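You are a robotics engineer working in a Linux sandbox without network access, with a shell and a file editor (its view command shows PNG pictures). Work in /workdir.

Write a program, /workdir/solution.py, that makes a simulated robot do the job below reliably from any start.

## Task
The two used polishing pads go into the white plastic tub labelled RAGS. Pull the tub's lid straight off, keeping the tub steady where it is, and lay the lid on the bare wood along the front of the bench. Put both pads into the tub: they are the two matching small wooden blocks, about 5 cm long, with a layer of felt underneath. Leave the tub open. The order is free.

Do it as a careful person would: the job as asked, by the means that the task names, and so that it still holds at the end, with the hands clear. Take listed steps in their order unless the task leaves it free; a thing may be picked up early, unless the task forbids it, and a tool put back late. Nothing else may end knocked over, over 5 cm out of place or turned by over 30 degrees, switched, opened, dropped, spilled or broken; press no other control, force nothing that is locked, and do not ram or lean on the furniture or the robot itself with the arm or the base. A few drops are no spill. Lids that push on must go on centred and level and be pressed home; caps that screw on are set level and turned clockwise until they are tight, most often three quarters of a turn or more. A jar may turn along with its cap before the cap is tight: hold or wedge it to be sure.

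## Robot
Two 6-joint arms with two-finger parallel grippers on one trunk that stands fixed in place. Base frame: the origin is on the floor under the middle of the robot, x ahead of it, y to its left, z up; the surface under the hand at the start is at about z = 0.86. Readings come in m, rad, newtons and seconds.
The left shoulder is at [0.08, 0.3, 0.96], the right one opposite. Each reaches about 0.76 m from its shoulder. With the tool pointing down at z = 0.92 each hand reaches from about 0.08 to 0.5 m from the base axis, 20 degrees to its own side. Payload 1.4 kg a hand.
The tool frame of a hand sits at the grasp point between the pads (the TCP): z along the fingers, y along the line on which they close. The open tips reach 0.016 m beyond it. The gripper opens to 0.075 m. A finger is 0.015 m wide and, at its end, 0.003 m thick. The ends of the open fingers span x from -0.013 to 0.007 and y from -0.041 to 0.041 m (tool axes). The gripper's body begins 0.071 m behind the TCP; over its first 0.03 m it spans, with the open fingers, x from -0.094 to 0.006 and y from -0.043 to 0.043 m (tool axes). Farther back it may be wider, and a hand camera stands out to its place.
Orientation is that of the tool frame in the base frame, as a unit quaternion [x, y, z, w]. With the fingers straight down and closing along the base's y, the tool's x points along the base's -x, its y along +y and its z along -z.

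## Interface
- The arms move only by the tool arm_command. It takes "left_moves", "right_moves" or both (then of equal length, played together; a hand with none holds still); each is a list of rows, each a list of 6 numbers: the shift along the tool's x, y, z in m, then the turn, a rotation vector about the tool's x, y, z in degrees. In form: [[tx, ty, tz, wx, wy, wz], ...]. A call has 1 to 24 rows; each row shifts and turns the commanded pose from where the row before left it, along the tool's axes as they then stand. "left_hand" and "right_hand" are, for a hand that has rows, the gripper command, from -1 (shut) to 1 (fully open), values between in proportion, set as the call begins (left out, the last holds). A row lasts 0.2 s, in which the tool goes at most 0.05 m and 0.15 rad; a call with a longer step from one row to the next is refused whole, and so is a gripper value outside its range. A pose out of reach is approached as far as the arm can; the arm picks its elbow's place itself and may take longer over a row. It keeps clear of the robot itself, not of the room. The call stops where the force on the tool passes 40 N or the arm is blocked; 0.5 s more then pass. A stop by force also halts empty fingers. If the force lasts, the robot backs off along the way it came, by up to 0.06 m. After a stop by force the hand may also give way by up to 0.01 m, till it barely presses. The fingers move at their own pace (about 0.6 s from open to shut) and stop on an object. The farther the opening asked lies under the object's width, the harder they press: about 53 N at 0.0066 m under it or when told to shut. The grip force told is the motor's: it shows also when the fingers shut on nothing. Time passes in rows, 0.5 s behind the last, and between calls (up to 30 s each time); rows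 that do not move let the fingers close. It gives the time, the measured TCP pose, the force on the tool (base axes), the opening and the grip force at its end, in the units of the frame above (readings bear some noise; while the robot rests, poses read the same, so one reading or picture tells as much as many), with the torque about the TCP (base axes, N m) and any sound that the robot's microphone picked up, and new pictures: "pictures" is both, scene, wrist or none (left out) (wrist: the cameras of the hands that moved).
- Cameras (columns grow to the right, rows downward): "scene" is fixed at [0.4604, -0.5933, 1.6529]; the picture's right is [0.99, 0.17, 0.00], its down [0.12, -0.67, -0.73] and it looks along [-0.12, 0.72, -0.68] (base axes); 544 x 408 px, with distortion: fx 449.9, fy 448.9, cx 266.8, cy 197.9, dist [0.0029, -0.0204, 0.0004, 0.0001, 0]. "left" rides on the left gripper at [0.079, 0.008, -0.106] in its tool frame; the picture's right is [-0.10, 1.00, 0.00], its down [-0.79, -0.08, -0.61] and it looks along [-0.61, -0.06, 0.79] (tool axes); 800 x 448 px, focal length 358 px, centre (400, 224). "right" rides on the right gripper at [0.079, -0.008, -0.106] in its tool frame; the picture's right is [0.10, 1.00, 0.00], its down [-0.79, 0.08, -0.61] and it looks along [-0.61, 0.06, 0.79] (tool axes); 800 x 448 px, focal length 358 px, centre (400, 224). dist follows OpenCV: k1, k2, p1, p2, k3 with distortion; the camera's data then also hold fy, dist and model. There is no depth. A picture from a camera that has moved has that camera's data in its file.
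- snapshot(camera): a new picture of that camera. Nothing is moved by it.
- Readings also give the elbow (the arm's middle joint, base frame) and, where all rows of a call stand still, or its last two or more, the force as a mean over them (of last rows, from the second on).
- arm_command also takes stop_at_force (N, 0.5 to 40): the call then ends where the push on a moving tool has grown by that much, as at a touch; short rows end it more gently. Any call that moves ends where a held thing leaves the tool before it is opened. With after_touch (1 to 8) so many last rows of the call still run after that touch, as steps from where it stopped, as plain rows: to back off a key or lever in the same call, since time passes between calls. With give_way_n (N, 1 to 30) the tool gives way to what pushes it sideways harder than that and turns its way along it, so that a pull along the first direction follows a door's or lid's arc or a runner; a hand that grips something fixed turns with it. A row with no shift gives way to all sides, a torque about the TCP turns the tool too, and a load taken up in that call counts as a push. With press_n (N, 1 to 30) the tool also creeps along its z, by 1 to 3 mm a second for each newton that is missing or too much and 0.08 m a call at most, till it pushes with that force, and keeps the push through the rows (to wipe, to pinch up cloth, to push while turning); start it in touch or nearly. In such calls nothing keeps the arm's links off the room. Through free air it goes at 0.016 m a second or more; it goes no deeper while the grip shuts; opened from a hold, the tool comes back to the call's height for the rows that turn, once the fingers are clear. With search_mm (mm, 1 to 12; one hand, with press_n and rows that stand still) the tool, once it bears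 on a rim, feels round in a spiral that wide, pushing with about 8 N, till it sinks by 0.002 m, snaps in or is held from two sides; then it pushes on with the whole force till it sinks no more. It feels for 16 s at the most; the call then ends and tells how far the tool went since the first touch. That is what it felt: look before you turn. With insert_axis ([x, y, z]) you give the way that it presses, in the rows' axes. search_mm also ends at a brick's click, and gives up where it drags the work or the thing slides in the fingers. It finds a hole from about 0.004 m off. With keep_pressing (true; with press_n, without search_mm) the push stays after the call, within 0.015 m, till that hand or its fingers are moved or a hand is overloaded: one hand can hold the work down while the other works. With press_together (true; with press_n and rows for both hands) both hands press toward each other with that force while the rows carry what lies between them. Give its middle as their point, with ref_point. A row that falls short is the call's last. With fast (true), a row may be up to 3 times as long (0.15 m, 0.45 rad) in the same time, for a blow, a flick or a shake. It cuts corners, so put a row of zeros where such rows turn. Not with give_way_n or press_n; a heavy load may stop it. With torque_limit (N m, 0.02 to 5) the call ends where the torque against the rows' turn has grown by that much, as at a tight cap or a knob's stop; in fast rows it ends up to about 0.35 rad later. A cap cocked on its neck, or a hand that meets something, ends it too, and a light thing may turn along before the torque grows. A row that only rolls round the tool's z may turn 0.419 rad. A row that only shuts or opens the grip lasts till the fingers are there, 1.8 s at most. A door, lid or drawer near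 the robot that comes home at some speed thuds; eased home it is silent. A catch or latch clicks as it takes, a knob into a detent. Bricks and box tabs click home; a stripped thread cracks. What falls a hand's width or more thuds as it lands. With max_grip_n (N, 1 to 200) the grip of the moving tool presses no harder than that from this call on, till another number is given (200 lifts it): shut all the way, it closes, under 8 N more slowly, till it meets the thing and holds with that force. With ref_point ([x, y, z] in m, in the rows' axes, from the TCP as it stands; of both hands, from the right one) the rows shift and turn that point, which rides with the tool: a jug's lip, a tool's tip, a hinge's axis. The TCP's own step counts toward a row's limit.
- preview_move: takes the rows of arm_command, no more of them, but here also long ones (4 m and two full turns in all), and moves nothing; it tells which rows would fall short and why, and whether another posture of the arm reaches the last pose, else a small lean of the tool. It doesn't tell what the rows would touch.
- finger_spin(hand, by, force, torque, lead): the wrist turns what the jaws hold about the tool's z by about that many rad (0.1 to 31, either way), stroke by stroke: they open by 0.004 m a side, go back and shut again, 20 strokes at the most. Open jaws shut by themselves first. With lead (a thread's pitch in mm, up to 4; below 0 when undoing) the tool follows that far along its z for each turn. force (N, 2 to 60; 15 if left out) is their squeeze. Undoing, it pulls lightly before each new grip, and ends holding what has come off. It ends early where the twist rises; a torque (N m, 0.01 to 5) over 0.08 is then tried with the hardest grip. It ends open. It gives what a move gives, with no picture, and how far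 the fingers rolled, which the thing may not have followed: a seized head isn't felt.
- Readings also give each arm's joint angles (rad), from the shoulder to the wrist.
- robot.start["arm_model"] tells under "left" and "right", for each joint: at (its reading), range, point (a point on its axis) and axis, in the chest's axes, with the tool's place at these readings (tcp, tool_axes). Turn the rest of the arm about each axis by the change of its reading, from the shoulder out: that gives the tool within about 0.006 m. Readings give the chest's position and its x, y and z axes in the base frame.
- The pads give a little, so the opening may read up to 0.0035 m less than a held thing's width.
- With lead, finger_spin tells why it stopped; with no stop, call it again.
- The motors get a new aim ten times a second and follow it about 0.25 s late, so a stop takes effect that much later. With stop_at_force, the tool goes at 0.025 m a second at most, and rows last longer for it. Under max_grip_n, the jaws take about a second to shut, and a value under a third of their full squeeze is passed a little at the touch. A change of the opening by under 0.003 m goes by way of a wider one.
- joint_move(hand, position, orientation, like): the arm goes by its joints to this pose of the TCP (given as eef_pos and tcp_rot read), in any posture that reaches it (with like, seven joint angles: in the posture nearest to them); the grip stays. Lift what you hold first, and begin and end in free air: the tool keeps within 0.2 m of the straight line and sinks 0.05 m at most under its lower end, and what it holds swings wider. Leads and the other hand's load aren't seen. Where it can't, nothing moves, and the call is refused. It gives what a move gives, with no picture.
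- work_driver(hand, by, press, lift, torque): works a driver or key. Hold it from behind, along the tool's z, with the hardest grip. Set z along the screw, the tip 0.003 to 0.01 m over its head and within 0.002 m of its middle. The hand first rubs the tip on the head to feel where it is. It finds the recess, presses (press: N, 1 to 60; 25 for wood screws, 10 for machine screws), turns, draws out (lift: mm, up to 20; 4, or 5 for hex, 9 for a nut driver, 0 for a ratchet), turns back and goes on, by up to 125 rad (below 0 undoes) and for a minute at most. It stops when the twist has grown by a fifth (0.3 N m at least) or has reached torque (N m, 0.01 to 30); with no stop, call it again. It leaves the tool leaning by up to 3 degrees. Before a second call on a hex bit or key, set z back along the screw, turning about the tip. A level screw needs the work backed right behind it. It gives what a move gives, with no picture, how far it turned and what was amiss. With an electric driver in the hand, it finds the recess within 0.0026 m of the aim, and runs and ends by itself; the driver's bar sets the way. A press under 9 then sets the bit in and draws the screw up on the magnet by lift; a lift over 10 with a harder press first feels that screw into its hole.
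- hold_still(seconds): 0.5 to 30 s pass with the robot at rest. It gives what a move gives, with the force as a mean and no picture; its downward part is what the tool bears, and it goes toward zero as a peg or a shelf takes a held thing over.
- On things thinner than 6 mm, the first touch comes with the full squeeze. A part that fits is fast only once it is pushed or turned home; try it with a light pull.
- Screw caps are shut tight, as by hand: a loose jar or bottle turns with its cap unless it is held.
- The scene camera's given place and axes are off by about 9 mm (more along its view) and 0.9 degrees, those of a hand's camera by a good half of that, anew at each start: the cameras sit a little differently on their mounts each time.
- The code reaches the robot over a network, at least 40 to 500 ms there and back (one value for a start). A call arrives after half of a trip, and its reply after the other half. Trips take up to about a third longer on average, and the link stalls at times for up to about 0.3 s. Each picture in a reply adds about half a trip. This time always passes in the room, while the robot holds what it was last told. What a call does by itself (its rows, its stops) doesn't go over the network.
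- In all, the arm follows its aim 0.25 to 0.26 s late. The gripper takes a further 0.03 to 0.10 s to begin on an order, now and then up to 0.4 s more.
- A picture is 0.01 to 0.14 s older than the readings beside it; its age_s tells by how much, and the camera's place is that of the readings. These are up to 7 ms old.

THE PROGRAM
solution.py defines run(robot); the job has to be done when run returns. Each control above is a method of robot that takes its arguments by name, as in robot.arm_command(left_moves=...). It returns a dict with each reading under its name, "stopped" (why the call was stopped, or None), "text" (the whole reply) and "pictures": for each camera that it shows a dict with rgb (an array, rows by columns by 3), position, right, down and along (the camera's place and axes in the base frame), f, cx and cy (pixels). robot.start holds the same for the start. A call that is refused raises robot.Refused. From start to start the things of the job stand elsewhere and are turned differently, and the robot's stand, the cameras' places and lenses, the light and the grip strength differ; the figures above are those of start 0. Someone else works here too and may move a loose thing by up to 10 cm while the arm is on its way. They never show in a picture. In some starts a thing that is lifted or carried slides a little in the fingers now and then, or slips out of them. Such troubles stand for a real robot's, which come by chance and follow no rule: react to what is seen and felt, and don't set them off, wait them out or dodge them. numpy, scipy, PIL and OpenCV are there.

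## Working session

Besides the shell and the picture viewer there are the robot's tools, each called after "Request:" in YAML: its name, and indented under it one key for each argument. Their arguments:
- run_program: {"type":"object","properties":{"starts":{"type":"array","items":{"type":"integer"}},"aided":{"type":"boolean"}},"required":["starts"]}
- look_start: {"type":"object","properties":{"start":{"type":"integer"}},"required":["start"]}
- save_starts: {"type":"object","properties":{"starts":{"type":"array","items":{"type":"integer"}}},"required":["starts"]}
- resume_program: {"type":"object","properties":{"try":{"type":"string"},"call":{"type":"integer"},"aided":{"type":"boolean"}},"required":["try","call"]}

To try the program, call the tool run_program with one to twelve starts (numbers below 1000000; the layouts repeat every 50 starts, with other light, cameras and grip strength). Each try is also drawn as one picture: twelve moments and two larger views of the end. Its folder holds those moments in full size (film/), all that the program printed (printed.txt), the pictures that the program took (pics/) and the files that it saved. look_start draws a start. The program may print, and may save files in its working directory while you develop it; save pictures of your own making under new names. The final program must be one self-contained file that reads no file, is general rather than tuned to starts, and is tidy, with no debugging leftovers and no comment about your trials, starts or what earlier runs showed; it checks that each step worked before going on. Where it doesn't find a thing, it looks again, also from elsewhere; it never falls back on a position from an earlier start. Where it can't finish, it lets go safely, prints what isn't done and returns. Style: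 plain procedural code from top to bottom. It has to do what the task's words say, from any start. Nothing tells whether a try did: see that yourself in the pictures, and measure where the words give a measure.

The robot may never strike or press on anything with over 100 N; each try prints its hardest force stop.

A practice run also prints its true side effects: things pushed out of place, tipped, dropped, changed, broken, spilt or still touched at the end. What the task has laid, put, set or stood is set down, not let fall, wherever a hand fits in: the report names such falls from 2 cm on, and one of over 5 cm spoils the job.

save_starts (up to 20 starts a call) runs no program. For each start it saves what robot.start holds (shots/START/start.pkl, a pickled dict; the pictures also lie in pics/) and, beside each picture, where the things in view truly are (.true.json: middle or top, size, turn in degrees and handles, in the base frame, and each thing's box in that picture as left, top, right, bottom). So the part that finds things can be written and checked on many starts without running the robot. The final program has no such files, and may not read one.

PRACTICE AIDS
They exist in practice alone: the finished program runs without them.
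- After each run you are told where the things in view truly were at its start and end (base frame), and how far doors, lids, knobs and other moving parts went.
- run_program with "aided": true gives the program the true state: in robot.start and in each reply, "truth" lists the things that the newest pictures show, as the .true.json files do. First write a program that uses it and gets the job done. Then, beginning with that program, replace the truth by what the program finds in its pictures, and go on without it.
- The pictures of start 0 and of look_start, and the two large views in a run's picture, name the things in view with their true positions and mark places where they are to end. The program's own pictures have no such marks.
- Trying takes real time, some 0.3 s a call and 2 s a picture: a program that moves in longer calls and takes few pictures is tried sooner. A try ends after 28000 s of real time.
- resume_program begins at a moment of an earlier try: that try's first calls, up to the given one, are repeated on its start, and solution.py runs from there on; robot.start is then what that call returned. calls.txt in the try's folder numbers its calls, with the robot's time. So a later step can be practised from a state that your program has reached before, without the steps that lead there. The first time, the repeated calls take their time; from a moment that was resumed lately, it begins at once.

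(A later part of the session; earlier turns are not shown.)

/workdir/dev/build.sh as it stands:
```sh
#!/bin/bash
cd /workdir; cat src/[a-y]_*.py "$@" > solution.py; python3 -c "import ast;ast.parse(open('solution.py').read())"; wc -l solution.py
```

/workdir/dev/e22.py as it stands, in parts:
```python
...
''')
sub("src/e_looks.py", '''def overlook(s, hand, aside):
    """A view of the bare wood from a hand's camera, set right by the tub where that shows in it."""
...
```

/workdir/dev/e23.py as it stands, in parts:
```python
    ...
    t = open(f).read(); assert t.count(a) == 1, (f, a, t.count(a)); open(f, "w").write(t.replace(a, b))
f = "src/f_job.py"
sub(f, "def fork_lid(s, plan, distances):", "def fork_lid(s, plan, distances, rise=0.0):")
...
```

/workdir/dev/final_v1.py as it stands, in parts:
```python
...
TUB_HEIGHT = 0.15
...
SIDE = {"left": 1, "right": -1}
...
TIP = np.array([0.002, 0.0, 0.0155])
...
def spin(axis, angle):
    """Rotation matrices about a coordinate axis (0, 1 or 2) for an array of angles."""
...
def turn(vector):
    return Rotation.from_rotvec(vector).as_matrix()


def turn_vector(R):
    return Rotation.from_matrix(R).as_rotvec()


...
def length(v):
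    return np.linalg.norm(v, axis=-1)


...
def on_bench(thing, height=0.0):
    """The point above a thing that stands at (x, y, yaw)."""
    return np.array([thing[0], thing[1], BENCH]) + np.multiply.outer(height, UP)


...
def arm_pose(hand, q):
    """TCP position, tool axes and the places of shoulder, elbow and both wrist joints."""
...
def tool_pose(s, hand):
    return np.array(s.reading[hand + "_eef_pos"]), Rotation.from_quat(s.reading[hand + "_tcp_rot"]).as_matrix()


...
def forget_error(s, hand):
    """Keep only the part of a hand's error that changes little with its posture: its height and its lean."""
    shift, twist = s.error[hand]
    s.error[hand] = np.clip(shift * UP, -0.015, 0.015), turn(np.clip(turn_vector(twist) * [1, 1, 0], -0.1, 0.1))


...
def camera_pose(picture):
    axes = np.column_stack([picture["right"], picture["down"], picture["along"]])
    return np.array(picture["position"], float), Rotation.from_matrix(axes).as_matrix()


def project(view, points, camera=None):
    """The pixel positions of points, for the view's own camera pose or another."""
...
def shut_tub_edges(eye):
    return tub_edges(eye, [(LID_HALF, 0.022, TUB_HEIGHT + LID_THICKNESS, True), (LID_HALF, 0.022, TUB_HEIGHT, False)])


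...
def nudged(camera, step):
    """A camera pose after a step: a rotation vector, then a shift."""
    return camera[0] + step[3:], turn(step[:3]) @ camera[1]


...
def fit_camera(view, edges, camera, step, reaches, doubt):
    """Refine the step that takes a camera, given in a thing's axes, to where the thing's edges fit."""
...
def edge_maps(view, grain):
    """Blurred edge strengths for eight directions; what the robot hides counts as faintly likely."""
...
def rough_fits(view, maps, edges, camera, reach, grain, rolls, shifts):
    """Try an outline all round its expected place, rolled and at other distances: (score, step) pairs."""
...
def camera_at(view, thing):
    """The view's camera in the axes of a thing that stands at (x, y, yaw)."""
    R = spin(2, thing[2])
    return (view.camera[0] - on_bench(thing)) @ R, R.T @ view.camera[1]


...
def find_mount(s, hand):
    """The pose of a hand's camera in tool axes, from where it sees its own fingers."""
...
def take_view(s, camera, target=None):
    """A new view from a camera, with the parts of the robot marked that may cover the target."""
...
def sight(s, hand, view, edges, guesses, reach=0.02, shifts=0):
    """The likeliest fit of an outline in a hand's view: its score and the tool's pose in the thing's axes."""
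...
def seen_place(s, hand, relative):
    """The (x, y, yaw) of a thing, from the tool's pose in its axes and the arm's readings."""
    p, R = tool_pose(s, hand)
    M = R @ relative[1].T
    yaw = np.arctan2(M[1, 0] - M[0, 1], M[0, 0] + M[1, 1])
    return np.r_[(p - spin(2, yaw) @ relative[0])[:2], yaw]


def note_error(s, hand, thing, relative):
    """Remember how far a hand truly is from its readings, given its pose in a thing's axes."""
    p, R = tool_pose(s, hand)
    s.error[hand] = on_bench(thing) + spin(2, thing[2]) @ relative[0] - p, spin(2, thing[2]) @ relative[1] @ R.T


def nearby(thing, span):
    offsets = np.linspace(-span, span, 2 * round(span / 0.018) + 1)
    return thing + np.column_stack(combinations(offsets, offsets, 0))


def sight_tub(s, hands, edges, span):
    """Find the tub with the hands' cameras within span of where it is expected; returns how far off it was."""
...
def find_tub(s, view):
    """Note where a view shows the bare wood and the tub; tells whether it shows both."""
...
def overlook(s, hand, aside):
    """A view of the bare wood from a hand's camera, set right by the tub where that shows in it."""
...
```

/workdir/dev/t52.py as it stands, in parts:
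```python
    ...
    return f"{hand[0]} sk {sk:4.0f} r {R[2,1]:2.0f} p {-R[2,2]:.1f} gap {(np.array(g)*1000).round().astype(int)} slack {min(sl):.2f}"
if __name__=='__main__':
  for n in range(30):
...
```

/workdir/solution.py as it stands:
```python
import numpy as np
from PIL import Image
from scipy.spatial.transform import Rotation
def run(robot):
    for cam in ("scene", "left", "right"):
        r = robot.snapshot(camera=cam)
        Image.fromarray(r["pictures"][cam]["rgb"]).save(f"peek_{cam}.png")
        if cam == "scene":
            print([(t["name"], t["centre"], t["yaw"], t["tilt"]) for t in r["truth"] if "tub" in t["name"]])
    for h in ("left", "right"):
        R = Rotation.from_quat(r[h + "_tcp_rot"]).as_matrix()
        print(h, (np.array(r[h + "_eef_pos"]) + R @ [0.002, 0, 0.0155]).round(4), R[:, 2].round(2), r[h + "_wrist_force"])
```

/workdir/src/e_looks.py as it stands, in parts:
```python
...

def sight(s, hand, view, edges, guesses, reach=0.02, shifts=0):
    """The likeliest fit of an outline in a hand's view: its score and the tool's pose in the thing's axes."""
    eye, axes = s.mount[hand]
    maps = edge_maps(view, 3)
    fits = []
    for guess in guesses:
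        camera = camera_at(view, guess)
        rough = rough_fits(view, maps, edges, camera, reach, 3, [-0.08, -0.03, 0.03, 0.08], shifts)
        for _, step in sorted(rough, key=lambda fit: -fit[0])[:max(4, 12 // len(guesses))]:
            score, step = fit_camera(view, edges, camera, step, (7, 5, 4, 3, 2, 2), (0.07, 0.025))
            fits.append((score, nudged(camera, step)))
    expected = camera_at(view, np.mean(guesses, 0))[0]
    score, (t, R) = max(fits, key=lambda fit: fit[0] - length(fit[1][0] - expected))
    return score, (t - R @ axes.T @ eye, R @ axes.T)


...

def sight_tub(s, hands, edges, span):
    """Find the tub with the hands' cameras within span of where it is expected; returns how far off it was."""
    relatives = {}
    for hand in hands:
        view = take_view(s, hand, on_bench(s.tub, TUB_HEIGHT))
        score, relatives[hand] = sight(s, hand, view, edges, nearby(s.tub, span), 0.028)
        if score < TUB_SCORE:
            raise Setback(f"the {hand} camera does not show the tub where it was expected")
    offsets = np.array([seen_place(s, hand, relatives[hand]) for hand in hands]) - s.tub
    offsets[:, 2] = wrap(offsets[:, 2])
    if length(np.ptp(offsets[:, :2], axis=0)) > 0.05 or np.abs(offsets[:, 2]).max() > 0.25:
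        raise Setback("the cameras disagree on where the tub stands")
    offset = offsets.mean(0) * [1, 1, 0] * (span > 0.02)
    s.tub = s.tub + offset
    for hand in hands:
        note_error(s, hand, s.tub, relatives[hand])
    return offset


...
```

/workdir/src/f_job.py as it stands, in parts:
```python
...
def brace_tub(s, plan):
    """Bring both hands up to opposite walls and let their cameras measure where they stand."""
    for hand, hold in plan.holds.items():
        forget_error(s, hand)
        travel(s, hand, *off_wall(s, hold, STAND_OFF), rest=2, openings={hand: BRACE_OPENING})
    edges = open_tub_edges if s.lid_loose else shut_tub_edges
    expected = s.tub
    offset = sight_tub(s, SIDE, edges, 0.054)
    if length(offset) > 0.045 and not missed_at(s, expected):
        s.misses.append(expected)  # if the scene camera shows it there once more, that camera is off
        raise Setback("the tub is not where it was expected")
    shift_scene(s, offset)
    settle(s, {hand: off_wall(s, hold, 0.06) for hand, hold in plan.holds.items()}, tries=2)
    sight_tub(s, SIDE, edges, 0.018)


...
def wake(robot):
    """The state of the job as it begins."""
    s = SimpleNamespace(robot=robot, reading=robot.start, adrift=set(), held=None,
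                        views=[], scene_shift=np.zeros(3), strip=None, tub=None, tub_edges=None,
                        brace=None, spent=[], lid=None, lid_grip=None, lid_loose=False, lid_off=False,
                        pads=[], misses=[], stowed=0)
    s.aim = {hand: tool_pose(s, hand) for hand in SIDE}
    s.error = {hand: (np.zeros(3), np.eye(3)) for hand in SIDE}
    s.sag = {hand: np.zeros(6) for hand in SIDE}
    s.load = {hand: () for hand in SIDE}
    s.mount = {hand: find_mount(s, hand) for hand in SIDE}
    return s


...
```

Request:
resume_program:
  try: "067_start32"
  call: 21
  aided: true

```text
start 32: the program crashed; ended at 41 s after 3 calls; force stops 0; side effects: rag tub is still touched; picture: runs/070_start32/film.png
truly, at the start (base frame, m): white tub middle [0.54, 0.14, 0.935], turned 146.0 degrees; felt oil pad middle [0.533, -0.1, 0.874], turned -165.0 degrees; felt wax pad middle [0.421, -0.174, 0.874], turned 167.0 degrees; white tub lid middle [0.54, 0.14, 1.014], turned 146.0 degrees; guitar bridge middle [0.695, -0.215, 0.869], turned -10.0 degrees; sanding block middle [0.715, 0.27, 0.878], turned -2.0 degrees; oil dish middle [0.695, 0.18, 0.874], turned -90.0 degrees; second new fret middle [0.701, 0.465, 0.894], slid to 0.0 (shut 0.0, open 0.002); steel screw dish middle [0.695, -0.115, 0.872], turned -90.0 degrees; green buffing compound bar middle [0.753, -0.268, 0.871], turned -84.0 degrees; third new fret middle [0.733, 0.465, 0.894], slid to 0.0 (shut 0.0, open 0.002); practice fingerboard middle [0.745, 0.465, 0.875], turned -90.0 degrees; bone nut blank middle [0.735, 0.095, 0.866], turned -82.0 degrees; fret hammer middle [0.775, 0.375, 0.87], turned 0.0 degrees; old toothbrush middle [0.765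, -0.12, 0.871], turned -88.0 degrees; D tuning key middle [0.799, 0.165, 0.905], turned to -0.0 degrees (shut 0.0, open 360.0)
truly, at the end (base frame, m): white tub middle [0.55, 0.141, 0.935], turned 127.0 degrees; bench front strip top [0.505, -0.65, 0.86], turned -90.0 degrees; white tub lid middle [0.55, 0.141, 1.014], turned 127.0 degrees; oil dish middle [0.695, 0.18, 0.874], turned -90.0 degrees; sanding block middle [0.715, 0.27, 0.878], turned -2.0 degrees; bone nut blank middle [0.735, 0.095, 0.866], turned -82.0 degrees; D tuning key middle [0.799, 0.165, 0.905], turned to -0.0 degrees (shut 0.0, open 360.0); A tuning key middle [0.799, 0.13, 0.914], turned to -0.0 degrees (shut 0.0, open 360.0); low E tuning key middle [0.799, 0.095, 0.922], turned to -0.0 degrees (shut 0.0, open 360.0); fret hammer middle [0.775, 0.375, 0.87], turned 0.0 degrees; steel screw dish middle [0.695, -0.115, 0.872], turned -90.0 degrees; G tuning key middle [0.899, 0.165, 0.906], turned to 0.0 degrees (shut 0.0, open 360.0); B tuning key middle [0.899, 0.13, 0.914], turned to 0.0 degrees (shut 0.0, open 360.0); high E tuning key middle [0.899, 0.095, 0.922], turned to 0.0 degrees (shut 0.0, open 360.0); second new fret middle [0.701, 0.465, 0.894], slid to 0.0 (shut 0.0, open 0.002); third new fret middle [0.733, 0.465, 0.894], slid to 0.0 (shut 0.0, open 0.002)
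truly, parts that move: second new fret slides from 0 (shut) to 2 (open) mm: 0 at the start, 0 to 0 on the way, 0 at the end; third new fret slides from 0 (shut) to 2 (open) mm: 0 at the start, 0 to 0 on the way, 0 at the end; D tuning key turns from 0 (shut) to 360 (open) degrees: -0 at the start, -0 to -0 on the way, -0 at the end; A tuning key turns from 0 (shut) to 360 (open) degrees: -0 at the start, -0 to -0 on the way, -0 at the end; low E tuning key turns from 0 (shut) to 360 (open) degrees: -0 at the start, -0 to -0 on the way, -0 at the end; G tuning key turns from 0 (shut) to 360 (open) degrees: 0 at the start, 0 to 0 on the way, 0 at the end; B tuning key turns from 0 (shut) to 360 (open) degrees: 0 at the start, 0 to 0 on the way, 0 at the end; high E tuning key turns from 0 (shut) to 360 (open) degrees: 0 at the start, 0 to 0 on the way, 0 at the end
[('white tub', [0.55, 0.141, 0.935], 127.0, 0), ('white tub lid', [0.55, 0.141, 1.014], 127.0, 0)]
Traceback (most recent call last):
  File "solution.py", line 11, in run
    R = Rotation.from_quat(r[h + "_tcp_rot"]).as_matrix()
                           ~^^^^^^^^^^^^^^^^
KeyError: 'left_tcp_rot'
```

Request:
resume_program:
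  try: "067_start32"
  call: 22
  aided: true

```text
start 32: the program crashed; ended at 42 s after 3 calls; force stops 0; side effects: rag tub is still touched; picture: runs/071_start32/film.png
truly, at the start (base frame, m): white tub middle [0.54, 0.14, 0.935], turned 146.0 degrees; felt oil pad middle [0.533, -0.1, 0.874], turned -165.0 degrees; felt wax pad middle [0.421, -0.174, 0.874], turned 167.0 degrees; white tub lid middle [0.54, 0.14, 1.014], turned 146.0 degrees; guitar bridge middle [0.695, -0.215, 0.869], turned -10.0 degrees; sanding block middle [0.715, 0.27, 0.878], turned -2.0 degrees; oil dish middle [0.695, 0.18, 0.874], turned -90.0 degrees; second new fret middle [0.701, 0.465, 0.894], slid to 0.0 (shut 0.0, open 0.002); steel screw dish middle [0.695, -0.115, 0.872], turned -90.0 degrees; green buffing compound bar middle [0.753, -0.268, 0.871], turned -84.0 degrees; third new fret middle [0.733, 0.465, 0.894], slid to 0.0 (shut 0.0, open 0.002); practice fingerboard middle [0.745, 0.465, 0.875], turned -90.0 degrees; bone nut blank middle [0.735, 0.095, 0.866], turned -82.0 degrees; fret hammer middle [0.775, 0.375, 0.87], turned 0.0 degrees; old toothbrush middle [0.765, -0.12, 0.871], turned -88.0 degrees; D tuning key middle [0.799, 0.165, 0.905], turned to -0.0 degrees (shut 0.0, open 360.0)
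truly, at the end (base frame, m): white tub middle [0.546, 0.143, 0.935], turned 116.0 degrees; bench front strip top [0.505, -0.65, 0.86], turned -90.0 degrees; white tub lid middle [0.546, 0.143, 1.014], turned 116.0 degrees; oil dish middle [0.695, 0.18, 0.874], turned -90.0 degrees; sanding block middle [0.715, 0.27, 0.878], turned -2.0 degrees; bone nut blank middle [0.735, 0.095, 0.866], turned -82.0 degrees; D tuning key middle [0.799, 0.165, 0.905], turned to -0.0 degrees (shut 0.0, open 360.0); A tuning key middle [0.799, 0.13, 0.914], turned to -0.0 degrees (shut 0.0, open 360.0); low E tuning key middle [0.799, 0.095, 0.922], turned to -0.0 degrees (shut 0.0, open 360.0); fret hammer middle [0.775, 0.375, 0.87], turned 0.0 degrees; G tuning key middle [0.899, 0.165, 0.906], turned to 0.0 degrees (shut 0.0, open 360.0); B tuning key middle [0.899, 0.13, 0.914], turned to 0.0 degrees (shut 0.0, open 360.0); high E tuning key middle [0.899, 0.095, 0.922], turned to 0.0 degrees (shut 0.0, open 360.0); steel screw dish middle [0.695, -0.115, 0.872], turned -90.0 degrees; second new fret middle [0.701, 0.465, 0.894], slid to 0.0 (shut 0.0, open 0.002); cork neck rest middle [0.849, -0.025, 0.905], turned -90.0 degrees
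truly, parts that move: second new fret slides from 0 (shut) to 2 (open) mm: 0 at the start, 0 to 0 on the way, 0 at the end; third new fret slides from 0 (shut) to 2 (open) mm: 0 at the start, 0 to 0 on the way, 0 at the end; D tuning key turns from 0 (shut) to 360 (open) degrees: -0 at the start, -0 to -0 on the way, -0 at the end; A tuning key turns from 0 (shut) to 360 (open) degrees: -0 at the start, -0 to -0 on the way, -0 at the end; low E tuning key turns from 0 (shut) to 360 (open) degrees: -0 at the start, -0 to -0 on the way, -0 at the end; G tuning key turns from 0 (shut) to 360 (open) degrees: 0 at the start, 0 to 0 on the way, 0 at the end; B tuning key turns from 0 (shut) to 360 (open) degrees: 0 at the start, 0 to 0 on the way, 0 at the end; high E tuning key turns from 0 (shut) to 360 (open) degrees: 0 at the start, 0 to 0 on the way, 0 at the end
[('white tub', [0.546, 0.143, 0.935], 116.0, 0), ('white tub lid', [0.546, 0.143, 1.014], 116.0, 0)]
Traceback (most recent call last):
  File "solution.py", line 11, in run
    R = Rotation.from_quat(r[h + "_tcp_rot"]).as_matrix()
                           ~^^^^^^^^^^^^^^^^
KeyError: 'left_tcp_rot'
```

```bash
cd /workdir; ls runs/067_start32/pics | head -24 | tr '\n' ' '; grep -n "v0[3-7] sight" runs/068_start32/log.txt | cut -c1-170; python3 - <<'EOF'
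from PIL import Image
import glob
fs=sorted(glob.glob('runs/067_start32/pics/*_left.png')+glob.glob('runs/067_start32/pics/*_right.png'))
fs=[f for f in fs if int(f.split('/')[-1][:3])>8][:4]; print(fs)
ims=[Image.open(f).resize((640,358)) for f in fs+['runs/069_start32/peek_left.png','runs/069_start32/peek_right.png']]
M=Image.new('RGB',(1280,358*3))
for i,im in enumerate(ims): M.paste(im,(640*(i%2),358*(i//2)))
M.save('m.png')
EOF
```

```text
000_left.json 000_left.png 000_right.json 000_right.png 000_scene.json 000_scene.png 001_scene.json 001_scene.png 006_scene.json 006_scene.png 008_right.json 008_right.png 012_left.json 012_left.png 013_right.json 013_right.png 018_left.json 018_left.png 019_right.json 019_right.png 036_scene.json 036_scene.png 038_right.json 038_right.png 5:[7 t=11]   v03 sight right shut_tub_edges score 0.57 h 0.200 at [0.539 0.15  2.564] vs truth [-1. 10.] 1deg dz -19.0 tilt 1.8 (1.6s)
9:[10 t=22]   v04 sight left shut_tub_edges score 0.56 h 0.135 at [0.533 0.138 2.532] vs truth [-7. -2.] -1deg dz -0.8 tilt 4.2 (2.6s)
10:[11 t=22]   v05 sight right shut_tub_edges score 0.52 h 0.154 at [0.536 0.142 2.574] vs truth [-4.  2.] 1deg dz -3.5 tilt 1.5 (2.6s)
12:[14 t=31]   v06 sight left shut_tub_edges score 0.45 h 0.133 at [0.534 0.139 2.515] vs truth [-6. -1.] -2deg dz -2.5 tilt 4.6 (0.6s)
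13:[15 t=31]   v07 sight right shut_tub_edges score 0.50 h 0.138 at [0.538 0.146 2.565] vs truth [-2.  6.] 1deg dz -4.6 tilt 1.2 (0.6s)
['runs/067_start32/pics/012_left.png', 'runs/067_start32/pics/013_right.png', 'runs/067_start32/pics/018_left.png', 'runs/067_start32/pics/019_right.png']
```

View /workdir/m.png

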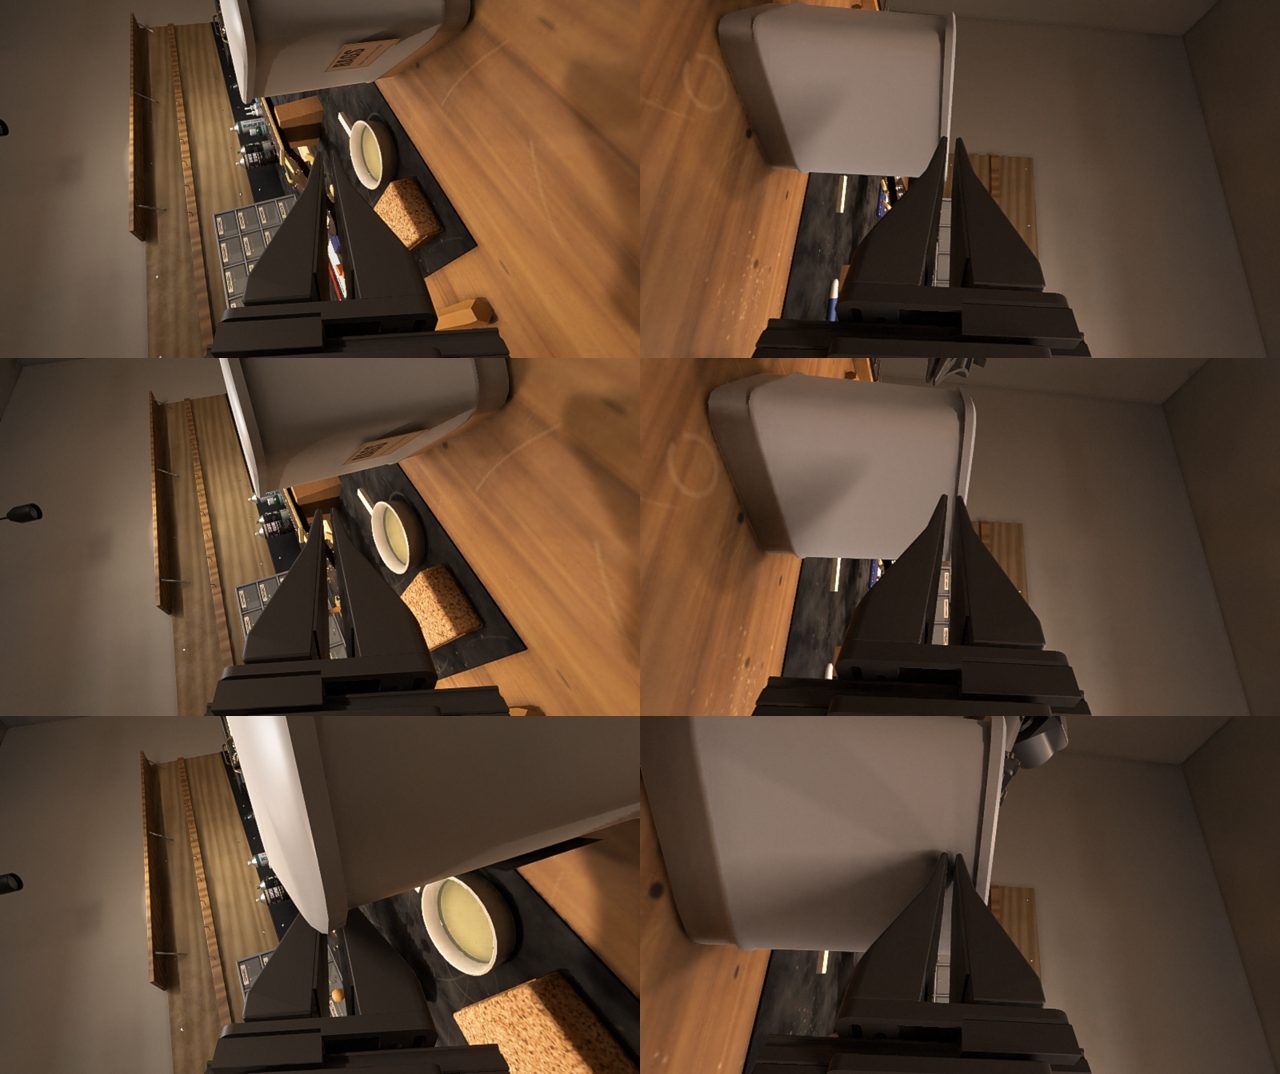

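```bash
cd /workdir; cat runs/067_start32/pics/018_left.json | head -c 600; echo; cat > dev/t60.py <<'EOF'
import sys,json,pickle,glob
import numpy as np
from PIL import Image
exec(open('/workdir/dev/final_v1.py').read())
np.set_printoptions(precision=3,suppress=True,linewidth=200)
def load(f):
    d=pickle.load(open(f,'rb')); s=SimpleNamespace(**d['s']); s.views=[]; return d,s
ims=[]
for hand,vs,pics in (('left',('v04','v06'),('012','018')),('right',('v05','v07'),('013','019'))):
    err=None
    for v,n,span in zip(vs,pics,(0.054,0.018)):
        d,s=load(f'runs/068_start32/{v}.pkl')
        p,R=tool_pose(s,hand); t,C=camera_pose(d['pic']); nom=(t-p)@R,R.T@C
        j=json.load(open(f'runs/067_start32/pics/{n}_{hand}.json'))
        pic=dict(d['pic']); pic.update({k:j[k] for k in ('position','right','down','along')}); pic['rgb']=np.array(Image.open(f'runs/067_start32/pics/{n}_{hand}.png').convert('RGB'))
        t,C=camera_pose(pic); R=C@nom[1].T; p=t-R@nom[0]
        s.reading[hand+'_eef_pos']=p; s.reading[hand+'_tcp_rot']=Rotation.from_matrix(R).as_quat()
        if err is not None: s.error[hand]=err
        s.robot=SimpleNamespace(snapshot=lambda camera:{'pictures':{camera:pic}})
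        view=take_view(s,hand,on_bench(s.tub,TUB_HEIGHT))
        score,rel=sight(s,hand,view,shut_tub_edges,nearby(s.tub,span),0.028)
        here=seen_place(s,hand,rel); note_error(s,hand,s.tub,rel); err=s.error[hand]
        print(hand,n,round(score,2),'tub',s.tub,'seen',here,'err',err[0]*1000,np.degrees(turn_vector(err[1])))
        im=pic['rgb'].copy(); cam=rel[0]+rel[1]@s.mount[hand][0],rel[1]@s.mount[hand][1]
        for u in project(view,shut_tub_edges(cam[0])[0],cam): cv2.circle(im,tuple(int(round(x)) for x in np.clip(u,-999,9999)),1,(0,255,0),-1)
        ims.append(im)
Image.fromarray(np.vstack([np.hstack([a[:200,200:700] for a in ims[:2]])])).resize((1500,300)).save('m.png')
EOF
python3 dev/t60.py
```

```text
{"position": [0.417, 0.3263, 1.0109], "right": [0.0649, 0.321, -0.9449], "down": [0.5434, 0.7828, 0.3033], "along": [0.8369, -0.5332, -0.1237], "f": 357.9, "cx": 400.0, "cy": 224.0, "age_s": 0.074}
left 012 0.55 tub [0.543 0.14  2.557] seen [0.533 0.138 2.53 ] err [ 5.034  1.995 -0.789] [-0.79   4.216  1.574]
left 018 0.41 tub [0.535 0.14  2.557] seen [0.531 0.142 2.504] err [-2.214 -2.088 -2.512] [-0.223  4.612  3.026]
right 013 0.49 tub [0.543 0.14  2.557] seen [0.537 0.142 2.575] err [ 4.299  0.373 -3.47 ] [-0.084  1.492 -1.032]
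right 019 0.49 tub [0.535 0.14  2.557] seen [0.537 0.146 2.564] err [-3.159 -5.288 -4.584] [ 0.465  1.112 -0.39 ]
```

```bash
cd /workdir; ls runs/069_start32/pics runs/071_start32/pics | tr '\n' ' '; grep "plan\|settle" runs/068_start32/log.txt | head -5 | cut -c1-220; cat > dev/t61.py <<'EOF'
import sys,json,pickle,glob
import numpy as np
exec(open('/workdir/dev/final_v1.py').read())
np.set_printoptions(precision=1,suppress=True,linewidth=200)
tub=np.array([0.54,0.14,np.radians(146)])
for hand,v in (('left','v06'),('right','v07')):
    d=pickle.load(open(f'runs/068_start32/{v}.pkl','rb')); s=SimpleNamespace(**d['s'])
    p,R=tool_pose(s,hand); t,C=camera_pose(d['pic']); nom=(t-p)@R,R.T@C
    def show(name,p,R):
        M=spin(2,tub[2]); print(hand,name,'tip',(p+R@TIP-on_bench(tub))@M*1000,'az',np.degrees(np.arctan2(*(R[:,2]@M)[1::-1])).round(1),'pitch',(-R[2,2]).round(2))
    for f in [f'runs/067_start32/pics/0{n}_{hand}.json' for n in (12,13,18,19)]+sorted(glob.glob(f'runs/069_start32/pics/*{hand}.json'))[-1:]+sorted(glob.glob(f'runs/070_start32/pics/*{hand}.json'))[-1:]+sorted(glob.glob(f'runs/071_start32/pics/*{hand}.json'))[-1:]:
        try: t,C=camera_pose(json.load(open(f)))
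        except FileNotFoundError: continue
        R=C@nom[1].T; show(f[5:8]+f[-15:],t-R@nom[0],R)
    for l in open('runs/068_start32/moves.txt'):
        w=l.split()
        if w[2]==hand and 9<=int(w[0])<=23: show('068 call '+w[0],*arm_pose(hand,np.array(w[-6:],float))[:2])
EOF
python3 dev/t61.py
```

```text
runs/069_start32/pics: 027_scene.json 027_scene.png 028_left.json 028_left.png 029_right.json 029_right.png  runs/071_start32/pics: 030_scene.json 030_scene.png 031_left.json 031_left.png 032_right.json 032_right.png [7 t=11]   plan 0.63 right {'right': (57, 'skew', 0, 'pitch', -0.06, 'roll', 1, 'shift', 0.0, 'half', 0.047), 'left': (-123, 'skew', 51, 'pitch', 0.3, 'roll', -1, 'shift', -0.0, 'half', 0.047)}
[13 t=31]   settle 2 {'right': array([0., 1., 0.]), 'left': array([ 0., -1.,  0.])}
[19 t=38]   settle 3 {'right': array([-0., -1.,  2.]), 'left': array([-2., -1., -3.])}
[21 t=40]   settle 2 {'right': array([ 1., -0.,  4.]), 'left': array([ 2.,  4., -4.])}
[33 t=55]   settle 2 {'right': array([ 1., -1., -2.])}
left 067s/012_left.json tip [  86.3 -110.5  131.4] az 144.9 pitch 0.31
left 067s/018_left.json tip [ 64.2 -77.  130.3] az 144.1 pitch 0.28
left 069s/028_left.json tip [-32.8 -45.6 137.8] az 143.5 pitch 0.29
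left 070s/030_left.json tip [-33.4 -44.6 134.6] az 143.6 pitch 0.3
left 071s/031_left.json tip [-36.2 -37.9 129.4] az 142.9 pitch 0.3
left 068 call 9 tip [  86.3 -111.3  130.5] az 144.7 pitch 0.31
left 068 call 12 tip [ 64.8 -76.5 132.7] az 144.3 pitch 0.28
left 068 call 13 tip [ 64.4 -76.3 130.9] az 144.3 pitch 0.28
left 068 call 17 tip [  4.2 -58.5 132.5] az 143.4 pitch 0.28
left 068 call 18 tip [  4.  -63.  132.7] az 143.6 pitch 0.28
left 068 call 19 tip [  5.9 -57.6 129.9] az 143.1 pitch 0.28
left 068 call 20 tip [ -1.6 -55.7 134.7] az 144.3 pitch 0.28
left 068 call 21 tip [ -0.4 -55.2 128.4] az 144.3 pitch 0.29
left 068 call 22 tip [ -0.5 -53.5 126.3] az 144.2 pitch 0.29
left 068 call 23 tip [ -0.4 -52.2 124.8] az 143.9 pitch 0.29
right 067/013_right.json tip [ 35.7 134.3 158.9] az -89.7 pitch -0.04
right 067/019_right.json tip [ 41.9 108.5 143.7] az -88.3 pitch -0.08
right 069/029_right.json tip [  7.3  45.  140.4] az -87.8 pitch -0.06
right 070/031_right.json tip [ 10.8  44.6 140.4] az -87.2 pitch -0.06
right 071/032_right.json tip [ 20.   43.9 140.3] az -85.7 pitch -0.06
right 068 call 9 tip [ 36.1 134.8 157.7] az -89.9 pitch -0.03
right 068 call 12 tip [ 41.8 107.6 143.4] az -88.2 pitch -0.07
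right 068 call 13 tip [ 41.9 107.5 143.5] az -88.3 pitch -0.07
right 068 call 17 tip [  2.4  53.4 143.8] az -88.8 pitch -0.08
right 068 call 18 tip [  4.   52.3 140.3] az -89.3 pitch -0.06
right 068 call 19 tip [  3.5  54.1 146.1] az -88.8 pitch -0.06
right 068 call 20 tip [  2.8  43.7 148.5] az -88.9 pitch -0.08
right 068 call 21 tip [  2.9  43.7 148.2] az -89.0 pitch -0.08
right 068 call 22 tip [  2.6  43.  148.4] az -89.2 pitch -0.08
right 068 call 23 tip [  3.   42.9 148.6] az -89.2 pitch -0.08
```

```bash
cd /workdir; cat > dev/t62.py <<'EOF'
import sys,json,pickle,glob
import numpy as np
from PIL import Image
exec(open('/workdir/dev/final_v1.py').read())
np.set_printoptions(precision=3,suppress=True,linewidth=200)
P='runs/067_start32/pics/'
def pic(n):
    j=json.load(open(P+n+'.json')); j['rgb']=np.array(Image.open(P+n+'.png').convert('RGB')); return j
d=pickle.load(open('runs/068_start32/v02.pkl','rb')); s=SimpleNamespace(**d['s']); s.views=[]
nom={}
for hand,v in (('left','v06'),('right','v07')):
    e=pickle.load(open(f'runs/068_start32/{v}.pkl','rb')); p,R=tool_pose(SimpleNamespace(**e['s']),hand); t,C=camera_pose(e['pic']); nom[hand]=(t-p)@R,R.T@C
cur={}
s.robot=SimpleNamespace(snapshot=lambda camera:{'pictures':cur})
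def at(hand,n,w=0.004):
    cur[hand]=pic(n+'_'+hand); t,C=camera_pose(cur[hand]); R=C@nom[hand][1].T
    s.reading[hand+'_eef_pos']=t-R@nom[hand][0]; s.reading[hand+'_tcp_rot']=Rotation.from_matrix(R).as_quat(); s.reading[hand+'_gripper_width']=w
keep=dict(s.reading)
at('left','000',0.0749); at('right','000',0.0749); s.robot.start={'pictures':dict(cur)}
print('mount 068',s.mount['left'][0]); s.mount={h:find_mount(s,h) for h in SIDE}; print('mount 067',s.mount['left'][0])
s.reading=keep
cur['scene']=pic('006_scene'); find_tub(s,take_view(s,'scene')); print(s.tub)
at('right','008'); travel=lambda *a,**k:None; overlook(s,'right',-0.18); print(s.tub)
_s=sight
def sight(s,hand,view,edges,g,*a):
    sc,rel=_s(s,hand,view,edges,g,*a); print(hand,round(sc,2),seen_place(s,hand,rel),rel[0])
    im=cur[hand]['rgb'].copy(); cam=rel[0]+rel[1]@s.mount[hand][0],rel[1]@s.mount[hand][1]
    for u in project(view,shut_tub_edges(cam[0])[0],cam): cv2.circle(im,tuple(int(round(x)) for x in np.clip(u,-999,9999)),1,(0,255,0),-1)
    ims.append(im); return sc,rel
ims=[]
for h in SIDE: forget_error(s,h)
at('left','012'); at('right','013'); sight_tub(s,SIDE,shut_tub_edges,0.054)
at('left','018'); at('right','019'); pickle.dump(({k:v for k,v in vars(s).items() if k not in('robot','views','tub_edges')},cur),open('dev/s32.pkl','wb')); sight_tub(s,SIDE,shut_tub_edges,0.018)
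Image.fromarray(np.hstack([a[:200,200:700] for a in ims[::2]])).resize((1500,300)).save('m.png')
EOF
python3 dev/t62.py
cat > dev/t63.py <<'EOF'
import glob,re,numpy as np
rows=[]
for f in sorted(glob.glob('runs/05[5-9]*/log.txt')+glob.glob('runs/06*/log.txt')):
    t=open(f).read().replace('np.float64','')
    for part in t.split('] brace_tub')[1:]:
        part=part.split('after brace_tub')[0]
        b=re.findall(r'(v\d+) sight (\w+) (\w)\w+ score (\S+) h (\S+) at .*? vs truth \[\s*(\S+)\s+(\S+?)\s*\] (\S+)deg dz (\S+)',part)
        if len(b)==4:
            for i in (0,1):
                dd=np.array([float(b[i+2][k])-float(b[i][k]) for k in (5,6,8)])
                rows.append((np.linalg.norm(dd),f.split('/')[1],b[i+2][0],b[i][1],b[i][2],b[i][3],b[i+2][3],b[i][5:7],b[i+2][5:7],dd.round()))
rows.sort(key=lambda r:-r[0]); print(len(rows),np.percentile([r[0] for r in rows],[50,80,90,95]))
for r in rows[:10]: print(round(r[0]),*r[1:])
EOF
python3 dev/t63.py
```

```text
mount 068 [ 0.083  0.003 -0.106]
mount 067 [ 0.083  0.003 -0.106]
[0.547 0.131 2.557]
[0.543 0.14  2.557]
left 0.56 [0.534 0.138 2.532] [ 0.095 -0.124  0.135]
right 0.49 [0.537 0.142 2.572] [0.034 0.149 0.155]
left 0.44 [0.533 0.139 2.517] [ 0.073 -0.09   0.132]
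right 0.49 [0.537 0.146 2.57 ] [0.037 0.126 0.138]
98 [ 3.54513231  5.8760415   9.02454243 10.58803159]
16 065_start72 v12 left s 0.50 0.46 ('-4.', '5.') ('8.', '-6.') [ 12. -11.  -1.]
14 063_start62 v08 right s 0.48 0.51 ('-7.', '3.') ('4.', '7.') [11.  4.  7.]
13 063_start60 v06 left s 0.49 0.50 ('-9.', '1.') ('3.', '-2.') [12. -3.  4.]
12 056_start8 v12 left s 0.62 0.49 ('-6.', '-5.') ('4.', '-10.') [10. -5.  4.]
12 055_start26 v15 right s 0.56 0.51 ('-3.', '0.') ('-9.', '10.') [-6. 10.  0.]
10 066_start72 v06 left s 0.48 0.45 ('-3.', '2.') ('-11.', '6.') [-8.  4. -5.]
10 065_start72 v06 left s 0.49 0.44 ('-3.', '2.') ('-11.', '7.') [-8.  5. -4.]
10 065_start72 v30 left o 0.57 0.52 ('-22.', '16.') ('-14.', '10.') [ 8. -6. -2.]
10 065_start71 v07 right s 0.58 0.59 ('3.', '10.') ('2.', '1.') [-1. -9. -3.]
9 063_start61 v08 left s 0.51 0.52 ('-2.', '-7.') ('5.', '-10.') [ 7. -3.  5.]
```

```bash
cd /workdir; sed -n 13,22p runs/068_start32/calls.txt | tr '\n' ';'; echo; cat > dev/t64.py <<'EOF'
import sys,json,pickle,glob
import numpy as np
from PIL import Image
exec(open('/workdir/dev/final_v1.py').read())
np.set_printoptions(precision=3,suppress=True,linewidth=200)
st,cur=pickle.load(open('dev/s32.pkl','rb')); s=SimpleNamespace(**st); s.views=[]
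s.robot=SimpleNamespace(snapshot=lambda camera:{'pictures':cur})
rng=np.random.default_rng(0); e0=s.error['left']; out=[]
for i in range(40):
    s.error['left']=e0[0]+rng.normal(size=3)*0.001, turn(rng.normal(size=3)*0.003)@e0[1]
    view=take_view(s,'left',on_bench(s.tub,TUB_HEIGHT))
    sc,rel=sight(s,'left',view,shut_tub_edges,nearby(s.tub,0.018),0.028)
    out.append(np.r_[sc,rel[0],seen_place(s,'left',rel)])
out=np.array(out); o=out[np.argsort(out[:,1])]; print(o[[0,1,2,3,10,20,30,-4,-3,-2,-1]])
EOF
python3 dev/t64.py
```

```text
13 30.9 s arm_command;14 30.9 s snapshot;15 31.8 s snapshot;16 32.7 s snapshot;17 35.3 s arm_command;18 36.4 s arm_command;19 37.6 s arm_command;20 39.0 s arm_command;21 40.1 s arm_command;22 41.9 s arm_command;
[[ 0.425  0.069 -0.087  0.127  0.53   0.143  2.501]
 [ 0.452  0.07  -0.087  0.127  0.53   0.143  2.503]
 [ 0.457  0.073 -0.09   0.135  0.533  0.139  2.521]
 [ 0.44   0.073 -0.09   0.132  0.533  0.139  2.518]
 [ 0.441  0.073 -0.09   0.132  0.533  0.139  2.517]
 [ 0.447  0.073 -0.09   0.132  0.533  0.139  2.516]
 [ 0.482  0.076 -0.091  0.135  0.536  0.136  2.522]
 [ 0.48   0.076 -0.091  0.135  0.536  0.136  2.522]
 [ 0.483  0.076 -0.091  0.135  0.536  0.136  2.521]
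 [ 0.483  0.076 -0.091  0.135  0.536  0.136  2.522]
 [ 0.468  0.105 -0.102  0.129  0.549  0.11   2.498]]
```

```bash
cd /workdir; cat > dev/t65.py <<'EOF'
import os; os.environ['OMP_NUM_THREADS']=os.environ['OPENBLAS_NUM_THREADS']='1'
import sys,json,pickle,glob,re
import numpy as np
exec(open('/workdir/dev/final_v1.py').read())
cv2.setNumThreads(1)
jobs=[]
for f in sorted(glob.glob('runs/05[5-9]*/log.txt')+glob.glob('runs/06[0-8]*/log.txt')):
    t=open(f).read()
    for part in t.split('] brace_tub')[1:]:
        b=re.findall(r'(v\d+) sight (\w+) (\w+) score',part.split('after brace_tub')[0])
        if len(b)==4:
            for i in (0,1): jobs.append((os.path.dirname(f),b[i][0],b[i+2][0],b[i][1],b[i][2]))
def cands(run,v,hand,edges,span):
    d=pickle.load(open(f'{run}/{v}.pkl','rb')); s=SimpleNamespace(**d['s']); s.views=[]
    s.robot=SimpleNamespace(snapshot=lambda camera:{'pictures':{camera:d['pic']}})
    view=take_view(s,hand,on_bench(s.tub,TUB_HEIGHT)); maps=edge_maps(view,3); eye,axes=s.mount[hand]; out=[]
    guesses=nearby(s.tub,span); expected=camera_at(view,s.tub)[0]
    for guess in guesses:
        camera=camera_at(view,guess)
        rough=rough_fits(view,maps,edges,camera,0.028,3,[-0.08,-0.03,0.03,0.08],0)
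        for _,step in sorted(rough,key=lambda f:-f[0])[:4]:
            sc,step=fit_camera(view,edges,camera,step,(7,5,4,3,2,2),(0.07,0.025)); t,R=nudged(camera,step)
            rel=(t-R@axes.T@eye,R@axes.T); note_error(s,hand,np.r_[0,0,s.tub[2]],rel)
            out.append(np.r_[sc,length(t-expected),s.error[hand][0]])
    return np.array(out)
def job(j):
    run,v1,v2,hand,e=j; return j,cands(run,v1,hand,globals()[e],0.054),cands(run,v2,hand,globals()[e],0.018)
if __name__=='__main__':
    from multiprocessing import get_context
    with get_context('fork').Pool(2) as p: res=p.map(job,jobs)
    pickle.dump(res,open('dev/cands.pkl','wb'))
EOF
time python3 dev/t65.py; cat > dev/t66.py <<'EOF'
import pickle,numpy as np
res=pickle.load(open('dev/cands.pkl','rb')); L=lambda v:np.linalg.norm(v,axis=-1)
for k in (1,2):
    rows=[]
    for r in res:
        c=r[k]; m=c[:,0]-c[:,1]; b=m.argmax(); far=L(c[:,2:]-c[b,2:])>0.018
        if far.any():
            w=np.where(far,m,-9).argmax(); rows.append((m[b]-m[w],r[0][0][5:],r[0][k],r[0][3],r[0][4][0],round(c[b,0],2),round(c[w,0],2),round(L(c[w,2:]-c[b,2:])*1000)))
    rows.sort(); print('sighting',k,len(rows),np.percentile([r[0] for r in rows],[5,20,50]).round(2))
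    for r in rows[:7]: print(' ',round(r[0],3),*r[1:])
EOF
python3 dev/t66.py
```

```text
sighting 1 98 [0.04 0.08 0.14]
  0.016 066_start108 v05 left s 0.52 0.54 32
  0.018 057_start51 v04 left s 0.48 0.46 52
  0.023 065_start72 v10 left s 0.5 0.49 20
  0.031 063_start61 v07 right s 0.44 0.42 19
  0.034 065_start72 v19 left o 0.57 0.56 24
  0.038 065_start68 v04 left s 0.54 0.52 24
  0.04 057_start63 v04 left s 0.52 0.48 32
sighting 2 98 [0.04 0.13 0.2 ]
  0.018 065_start72 v12 left s 0.46 0.44 29
  0.021 055_start26 v15 right s 0.51 0.48 19
  0.021 065_start72 v30 left o 0.52 0.51 19
  0.034 065_start72 v21 left o 0.53 0.51 22
  0.043 068_start32 v06 left s 0.45 0.44 35
  0.044 065_start72 v06 left s 0.44 0.41 18
  0.055 065_start78 v06 left s 0.43 0.39 26
real	2m29.692s
user	4m40.247s
sys	0m1.540s
```

```bash
cd /workdir; cat > dev/t67.py <<'EOF'
import pickle,numpy as np,collections
from scipy.spatial.transform import Rotation
res=pickle.load(open('dev/cands.pkl','rb')); L=lambda v:np.linalg.norm(v,axis=-1)
G=collections.defaultdict(list)
for j,c1,c2 in res:
    run,v1,v2,hand,e=j; d=pickle.load(open(f'{run}/{v2}.pkl','rb')); tr=d['truth']['white tub']; r=d['s']['reading']
    z=Rotation.from_quat(r[hand+'_tcp_rot']).as_matrix(); 
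    off=np.r_[tr['centre'][:2],0]
    key=(int(run.split('start')[1])%50,hand,round(np.arctan2(z[1,2],z[0,2])/0.5),np.sign(z[2,1]))
    a=c1[(c1[:,0]-c1[:,1]).argmax(),2:]; E={'first':a}
    for k in (1,3,5,8):
        b=c2[(c2[:,0]-k*L(c2[:,2:]-a)).argmax(),2:]; E[f'2nd k{k}']=b; E[f'mean k{k}']=(a+b)/2
    M=(c1[:,0]-c1[:,1])[:,None]+c2[:,0]-8*L(c1[:,None,2:]-c2[:,2:]); i,k=np.unravel_index(M.argmax(),M.shape)
    E['joint 2nd']=c2[k,2:]; E['joint mean']=(c1[i,2:]+c2[k,2:])/2
    G[key].append({n:(v+off)*1000 for n,v in E.items()})
G={k:g for k,g in G.items() if len(g)>1}; print(len(G),sum(map(len,G.values())))
for n in next(iter(G.values()))[0]:
    D=np.vstack([(np.array([x[n] for x in g])-np.mean([x[n] for x in g],0))*np.sqrt(len(g)/(len(g)-1)) for g in G.values()])
    print(f'{n:11s} xy rms {np.sqrt((D[:,:2]**2).sum(1).mean()):.1f} max {L(D[:,:2]).max():.1f}  z rms {D[:,2].std():.1f} max {abs(D[:,2]).max():.1f}')
EOF
python3 dev/t67.py
```

```text
16 45
first       xy rms 6.0 max 15.0  z rms 2.6 max 9.5
2nd k1      xy rms 5.7 max 21.1  z rms 2.1 max 7.5
mean k1     xy rms 5.2 max 13.5  z rms 2.1 max 6.7
2nd k3      xy rms 5.9 max 21.6  z rms 2.1 max 7.9
mean k3     xy rms 5.5 max 13.7  z rms 2.2 max 6.7
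2nd k5      xy rms 5.8 max 21.6  z rms 2.2 max 7.9
mean k5     xy rms 5.5 max 13.7  z rms 2.2 max 6.7
2nd k8      xy rms 4.6 max 9.6  z rms 1.9 max 4.1
mean k8     xy rms 5.0 max 11.5  z rms 2.1 max 6.8
joint 2nd   xy rms 4.5 max 9.9  z rms 1.8 max 6.0
joint mean  xy rms 4.5 max 10.1  z rms 1.9 max 7.8
```

```bash
cd /workdir; cat > dev/e24.py <<'EOF'
def sub(f, a, b):
    t = open(f).read(); assert t.count(a) == 1, (f, a, t.count(a)); open(f, "w").write(t.replace(a, b))
f = "src/e_looks.py"
sub(f, '''def sight(s, hand, view, edges, guesses, reach=0.02, shifts=0):
    """The likeliest fit of an outline in a hand's view: its score and the tool's pose in the thing's axes."""
''', '''def sight(s, hand, view, edges, guesses, reach=0.02, shifts=0, again=False):
    """The likeliest fit of an outline in a hand's view: its score and the tool's pose in the thing's axes.

    One view may suit several fits. Looking again from close by, a fit counts with its like in the view before.
    """
''')
sub(f, '''    expected = camera_at(view, np.mean(guesses, 0))[0]
    score, (t, R) = max(fits, key=lambda fit: fit[0] - length(fit[1][0] - expected))
''', '''    merits = np.array([score for score, _ in fits])
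    offsets = np.array([t for _, (t, _) in fits]) - camera_at(view, np.mean(guesses, 0))[0]
    if again:
        earlier_merits, earlier_offsets = s.rival_fits[hand]
        merits += (earlier_merits - 6 * length(offsets[:, None] - earlier_offsets)).max(1)
    else:
        merits -= length(offsets)
    s.rival_fits[hand] = merits, offsets - offsets[merits.argmax()]
    score, (t, R) = fits[merits.argmax()]
''')
sub(f, "def sight_tub(s, hands, edges, span):", "def sight_tub(s, hands, edges, span, again=False):")
sub(f, "sight(s, hand, view, edges, nearby(s.tub, span), 0.028)\n        if score < TUB_SCORE", "sight(s, hand, view, edges, nearby(s.tub, span), 0.028, again=again)\n        if score < TUB_SCORE")
sub(f, "* (span > 0.02)", "* (not again)")
f = "src/f_job.py"
sub(f, "    sight_tub(s, SIDE, edges, 0.018)", "    sight_tub(s, SIDE, edges, 0.018, again=True)")
sub(f, "views=[], scene_shift=np.zeros(3), strip=None,", "views=[], rival_fits={}, scene_shift=np.zeros(3), strip=None,")
EOF
python3 dev/e24.py && dev/build.sh && cp solution.py dev/cur.py
cat > dev/t68.py <<'EOF'
import os; os.environ['OMP_NUM_THREADS']=os.environ['OPENBLAS_NUM_THREADS']='1'
import pickle,collections
exec(open('/workdir/dev/cur.py').read()); cv2.setNumThreads(1)
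np.set_printoptions(precision=3,suppress=True,linewidth=200)
def load(run,v):
    d=pickle.load(open(f'{run}/{v}.pkl','rb')); s=SimpleNamespace(**d['s']); s.views=[]; s.rival_fits={}
    s.robot=SimpleNamespace(snapshot=lambda camera:{'pictures':{camera:d['pic']}}); return d,s
def job(j):
    run,v1,v2,hand,e=j; e=globals()[e]
    d,s=load(run,v1); sc,rel=sight(s,hand,take_view(s,hand,on_bench(s.tub,TUB_HEIGHT)),e,nearby(s.tub,0.054),0.028)
    d,s2=load(run,v2); note_error(s,hand,s2.tub,rel); s2.error=s.error; s2.rival_fits=s.rival_fits
    sc,rel=sight(s2,hand,take_view(s2,hand,on_bench(s2.tub,TUB_HEIGHT)),e,nearby(s2.tub,0.018),0.028,again=True)
    note_error(s2,hand,np.r_[d['truth']['white tub']['centre'][:2],s2.tub[2]],rel); z=tool_pose(s2,hand)[1]
    return (int(run.split('start')[1])%50,hand,round(np.arctan2(z[1,2],z[0,2])/0.5),np.sign(z[2,1])),s2.error[hand][0]*1000,sc
def wobble(i):
    st,cur=pickle.load(open('dev/s32.pkl','rb')); s=SimpleNamespace(**st); s.views=[]; s.rival_fits=dict(RIV)
    s.robot=SimpleNamespace(snapshot=lambda camera:{'pictures':cur}); rng=np.random.default_rng(i); e0=s.error['left']
    s.error['left']=e0[0]+rng.normal(size=3)*0.001, turn(rng.normal(size=3)*0.003)@e0[1]
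    view=take_view(s,'left',on_bench(s.tub,TUB_HEIGHT))
    return [sight(s,'left',view,shut_tub_edges,nearby(s.tub,0.018),0.028,again=a)[1][0] for a in (True,False)]
d,s=load('runs/068_start32','v04'); sight(s,'left',take_view(s,'left',on_bench(s.tub,TUB_HEIGHT)),shut_tub_edges,nearby(s.tub,0.054),0.028); RIV=s.rival_fits
from multiprocessing import get_context
with get_context('fork').Pool(2) as p:
    w=np.array(p.map(wobble,range(150))); print('wrong fits: joint, single',(w[:,:,0]>0.09).sum(0),'joint range',w[:,0].min(0),w[:,0].max(0))
    res=p.map(job,[r[0] for r in pickle.load(open('dev/cands.pkl','rb'))])
G=collections.defaultdict(list)
for k,v,sc in res: G[k].append(v)
D=np.vstack([(np.array(g)-np.mean(g,0))*np.sqrt(len(g)/(len(g)-1)) for g in G.values() if len(g)>1])
print(f'xy rms {np.sqrt((D[:,:2]**2).sum(1).mean()):.1f} max {length(D[:,:2]).max():.1f}  z rms {D[:,2].std():.1f} max {abs(D[:,2]).max():.1f}; lowest scores',np.sort([r[2] for r in res])[:6])
EOF
python3 dev/t68.py
```

```text
1555 solution.py
wrong fits: joint, single [0 6] joint range [ 0.072 -0.092  0.132] [ 0.076 -0.09   0.135]
xy rms 4.4 max 9.6  z rms 1.7 max 4.1; lowest scores [0.425 0.444 0.445 0.448 0.45  0.471]
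```

```bash
cd /workdir; dev/build.sh dev/z_log.py; cat dev/z_drop.py | head -40
```

```text
1679 solution.py

DROPS = {"lid": 1, "pad": 1}
_check_hold = check_hold
import inspect
def check_hold(s):
    caller = inspect.stack()[1].function
    if caller in ("lift_lid", "pick_pad") and DROPS[s.held.name]:
        DROPS[s.held.name] -= 1
        h = s.held.hand
        if s.held.name == "lid":
            shift_hand(s, h, -0.05 * s.brace.inward, 0.045, openings={h: 0.05})
        else:
            s.robot.arm_command(**{h + "_moves": [[0.0] * 6] * 2, h + "_hand": 0.8})
        set_grip(s, h, 0)
        s.robot.snapshot(camera="scene"); log("  ! dropped", things())
    _check_hold(s)
```

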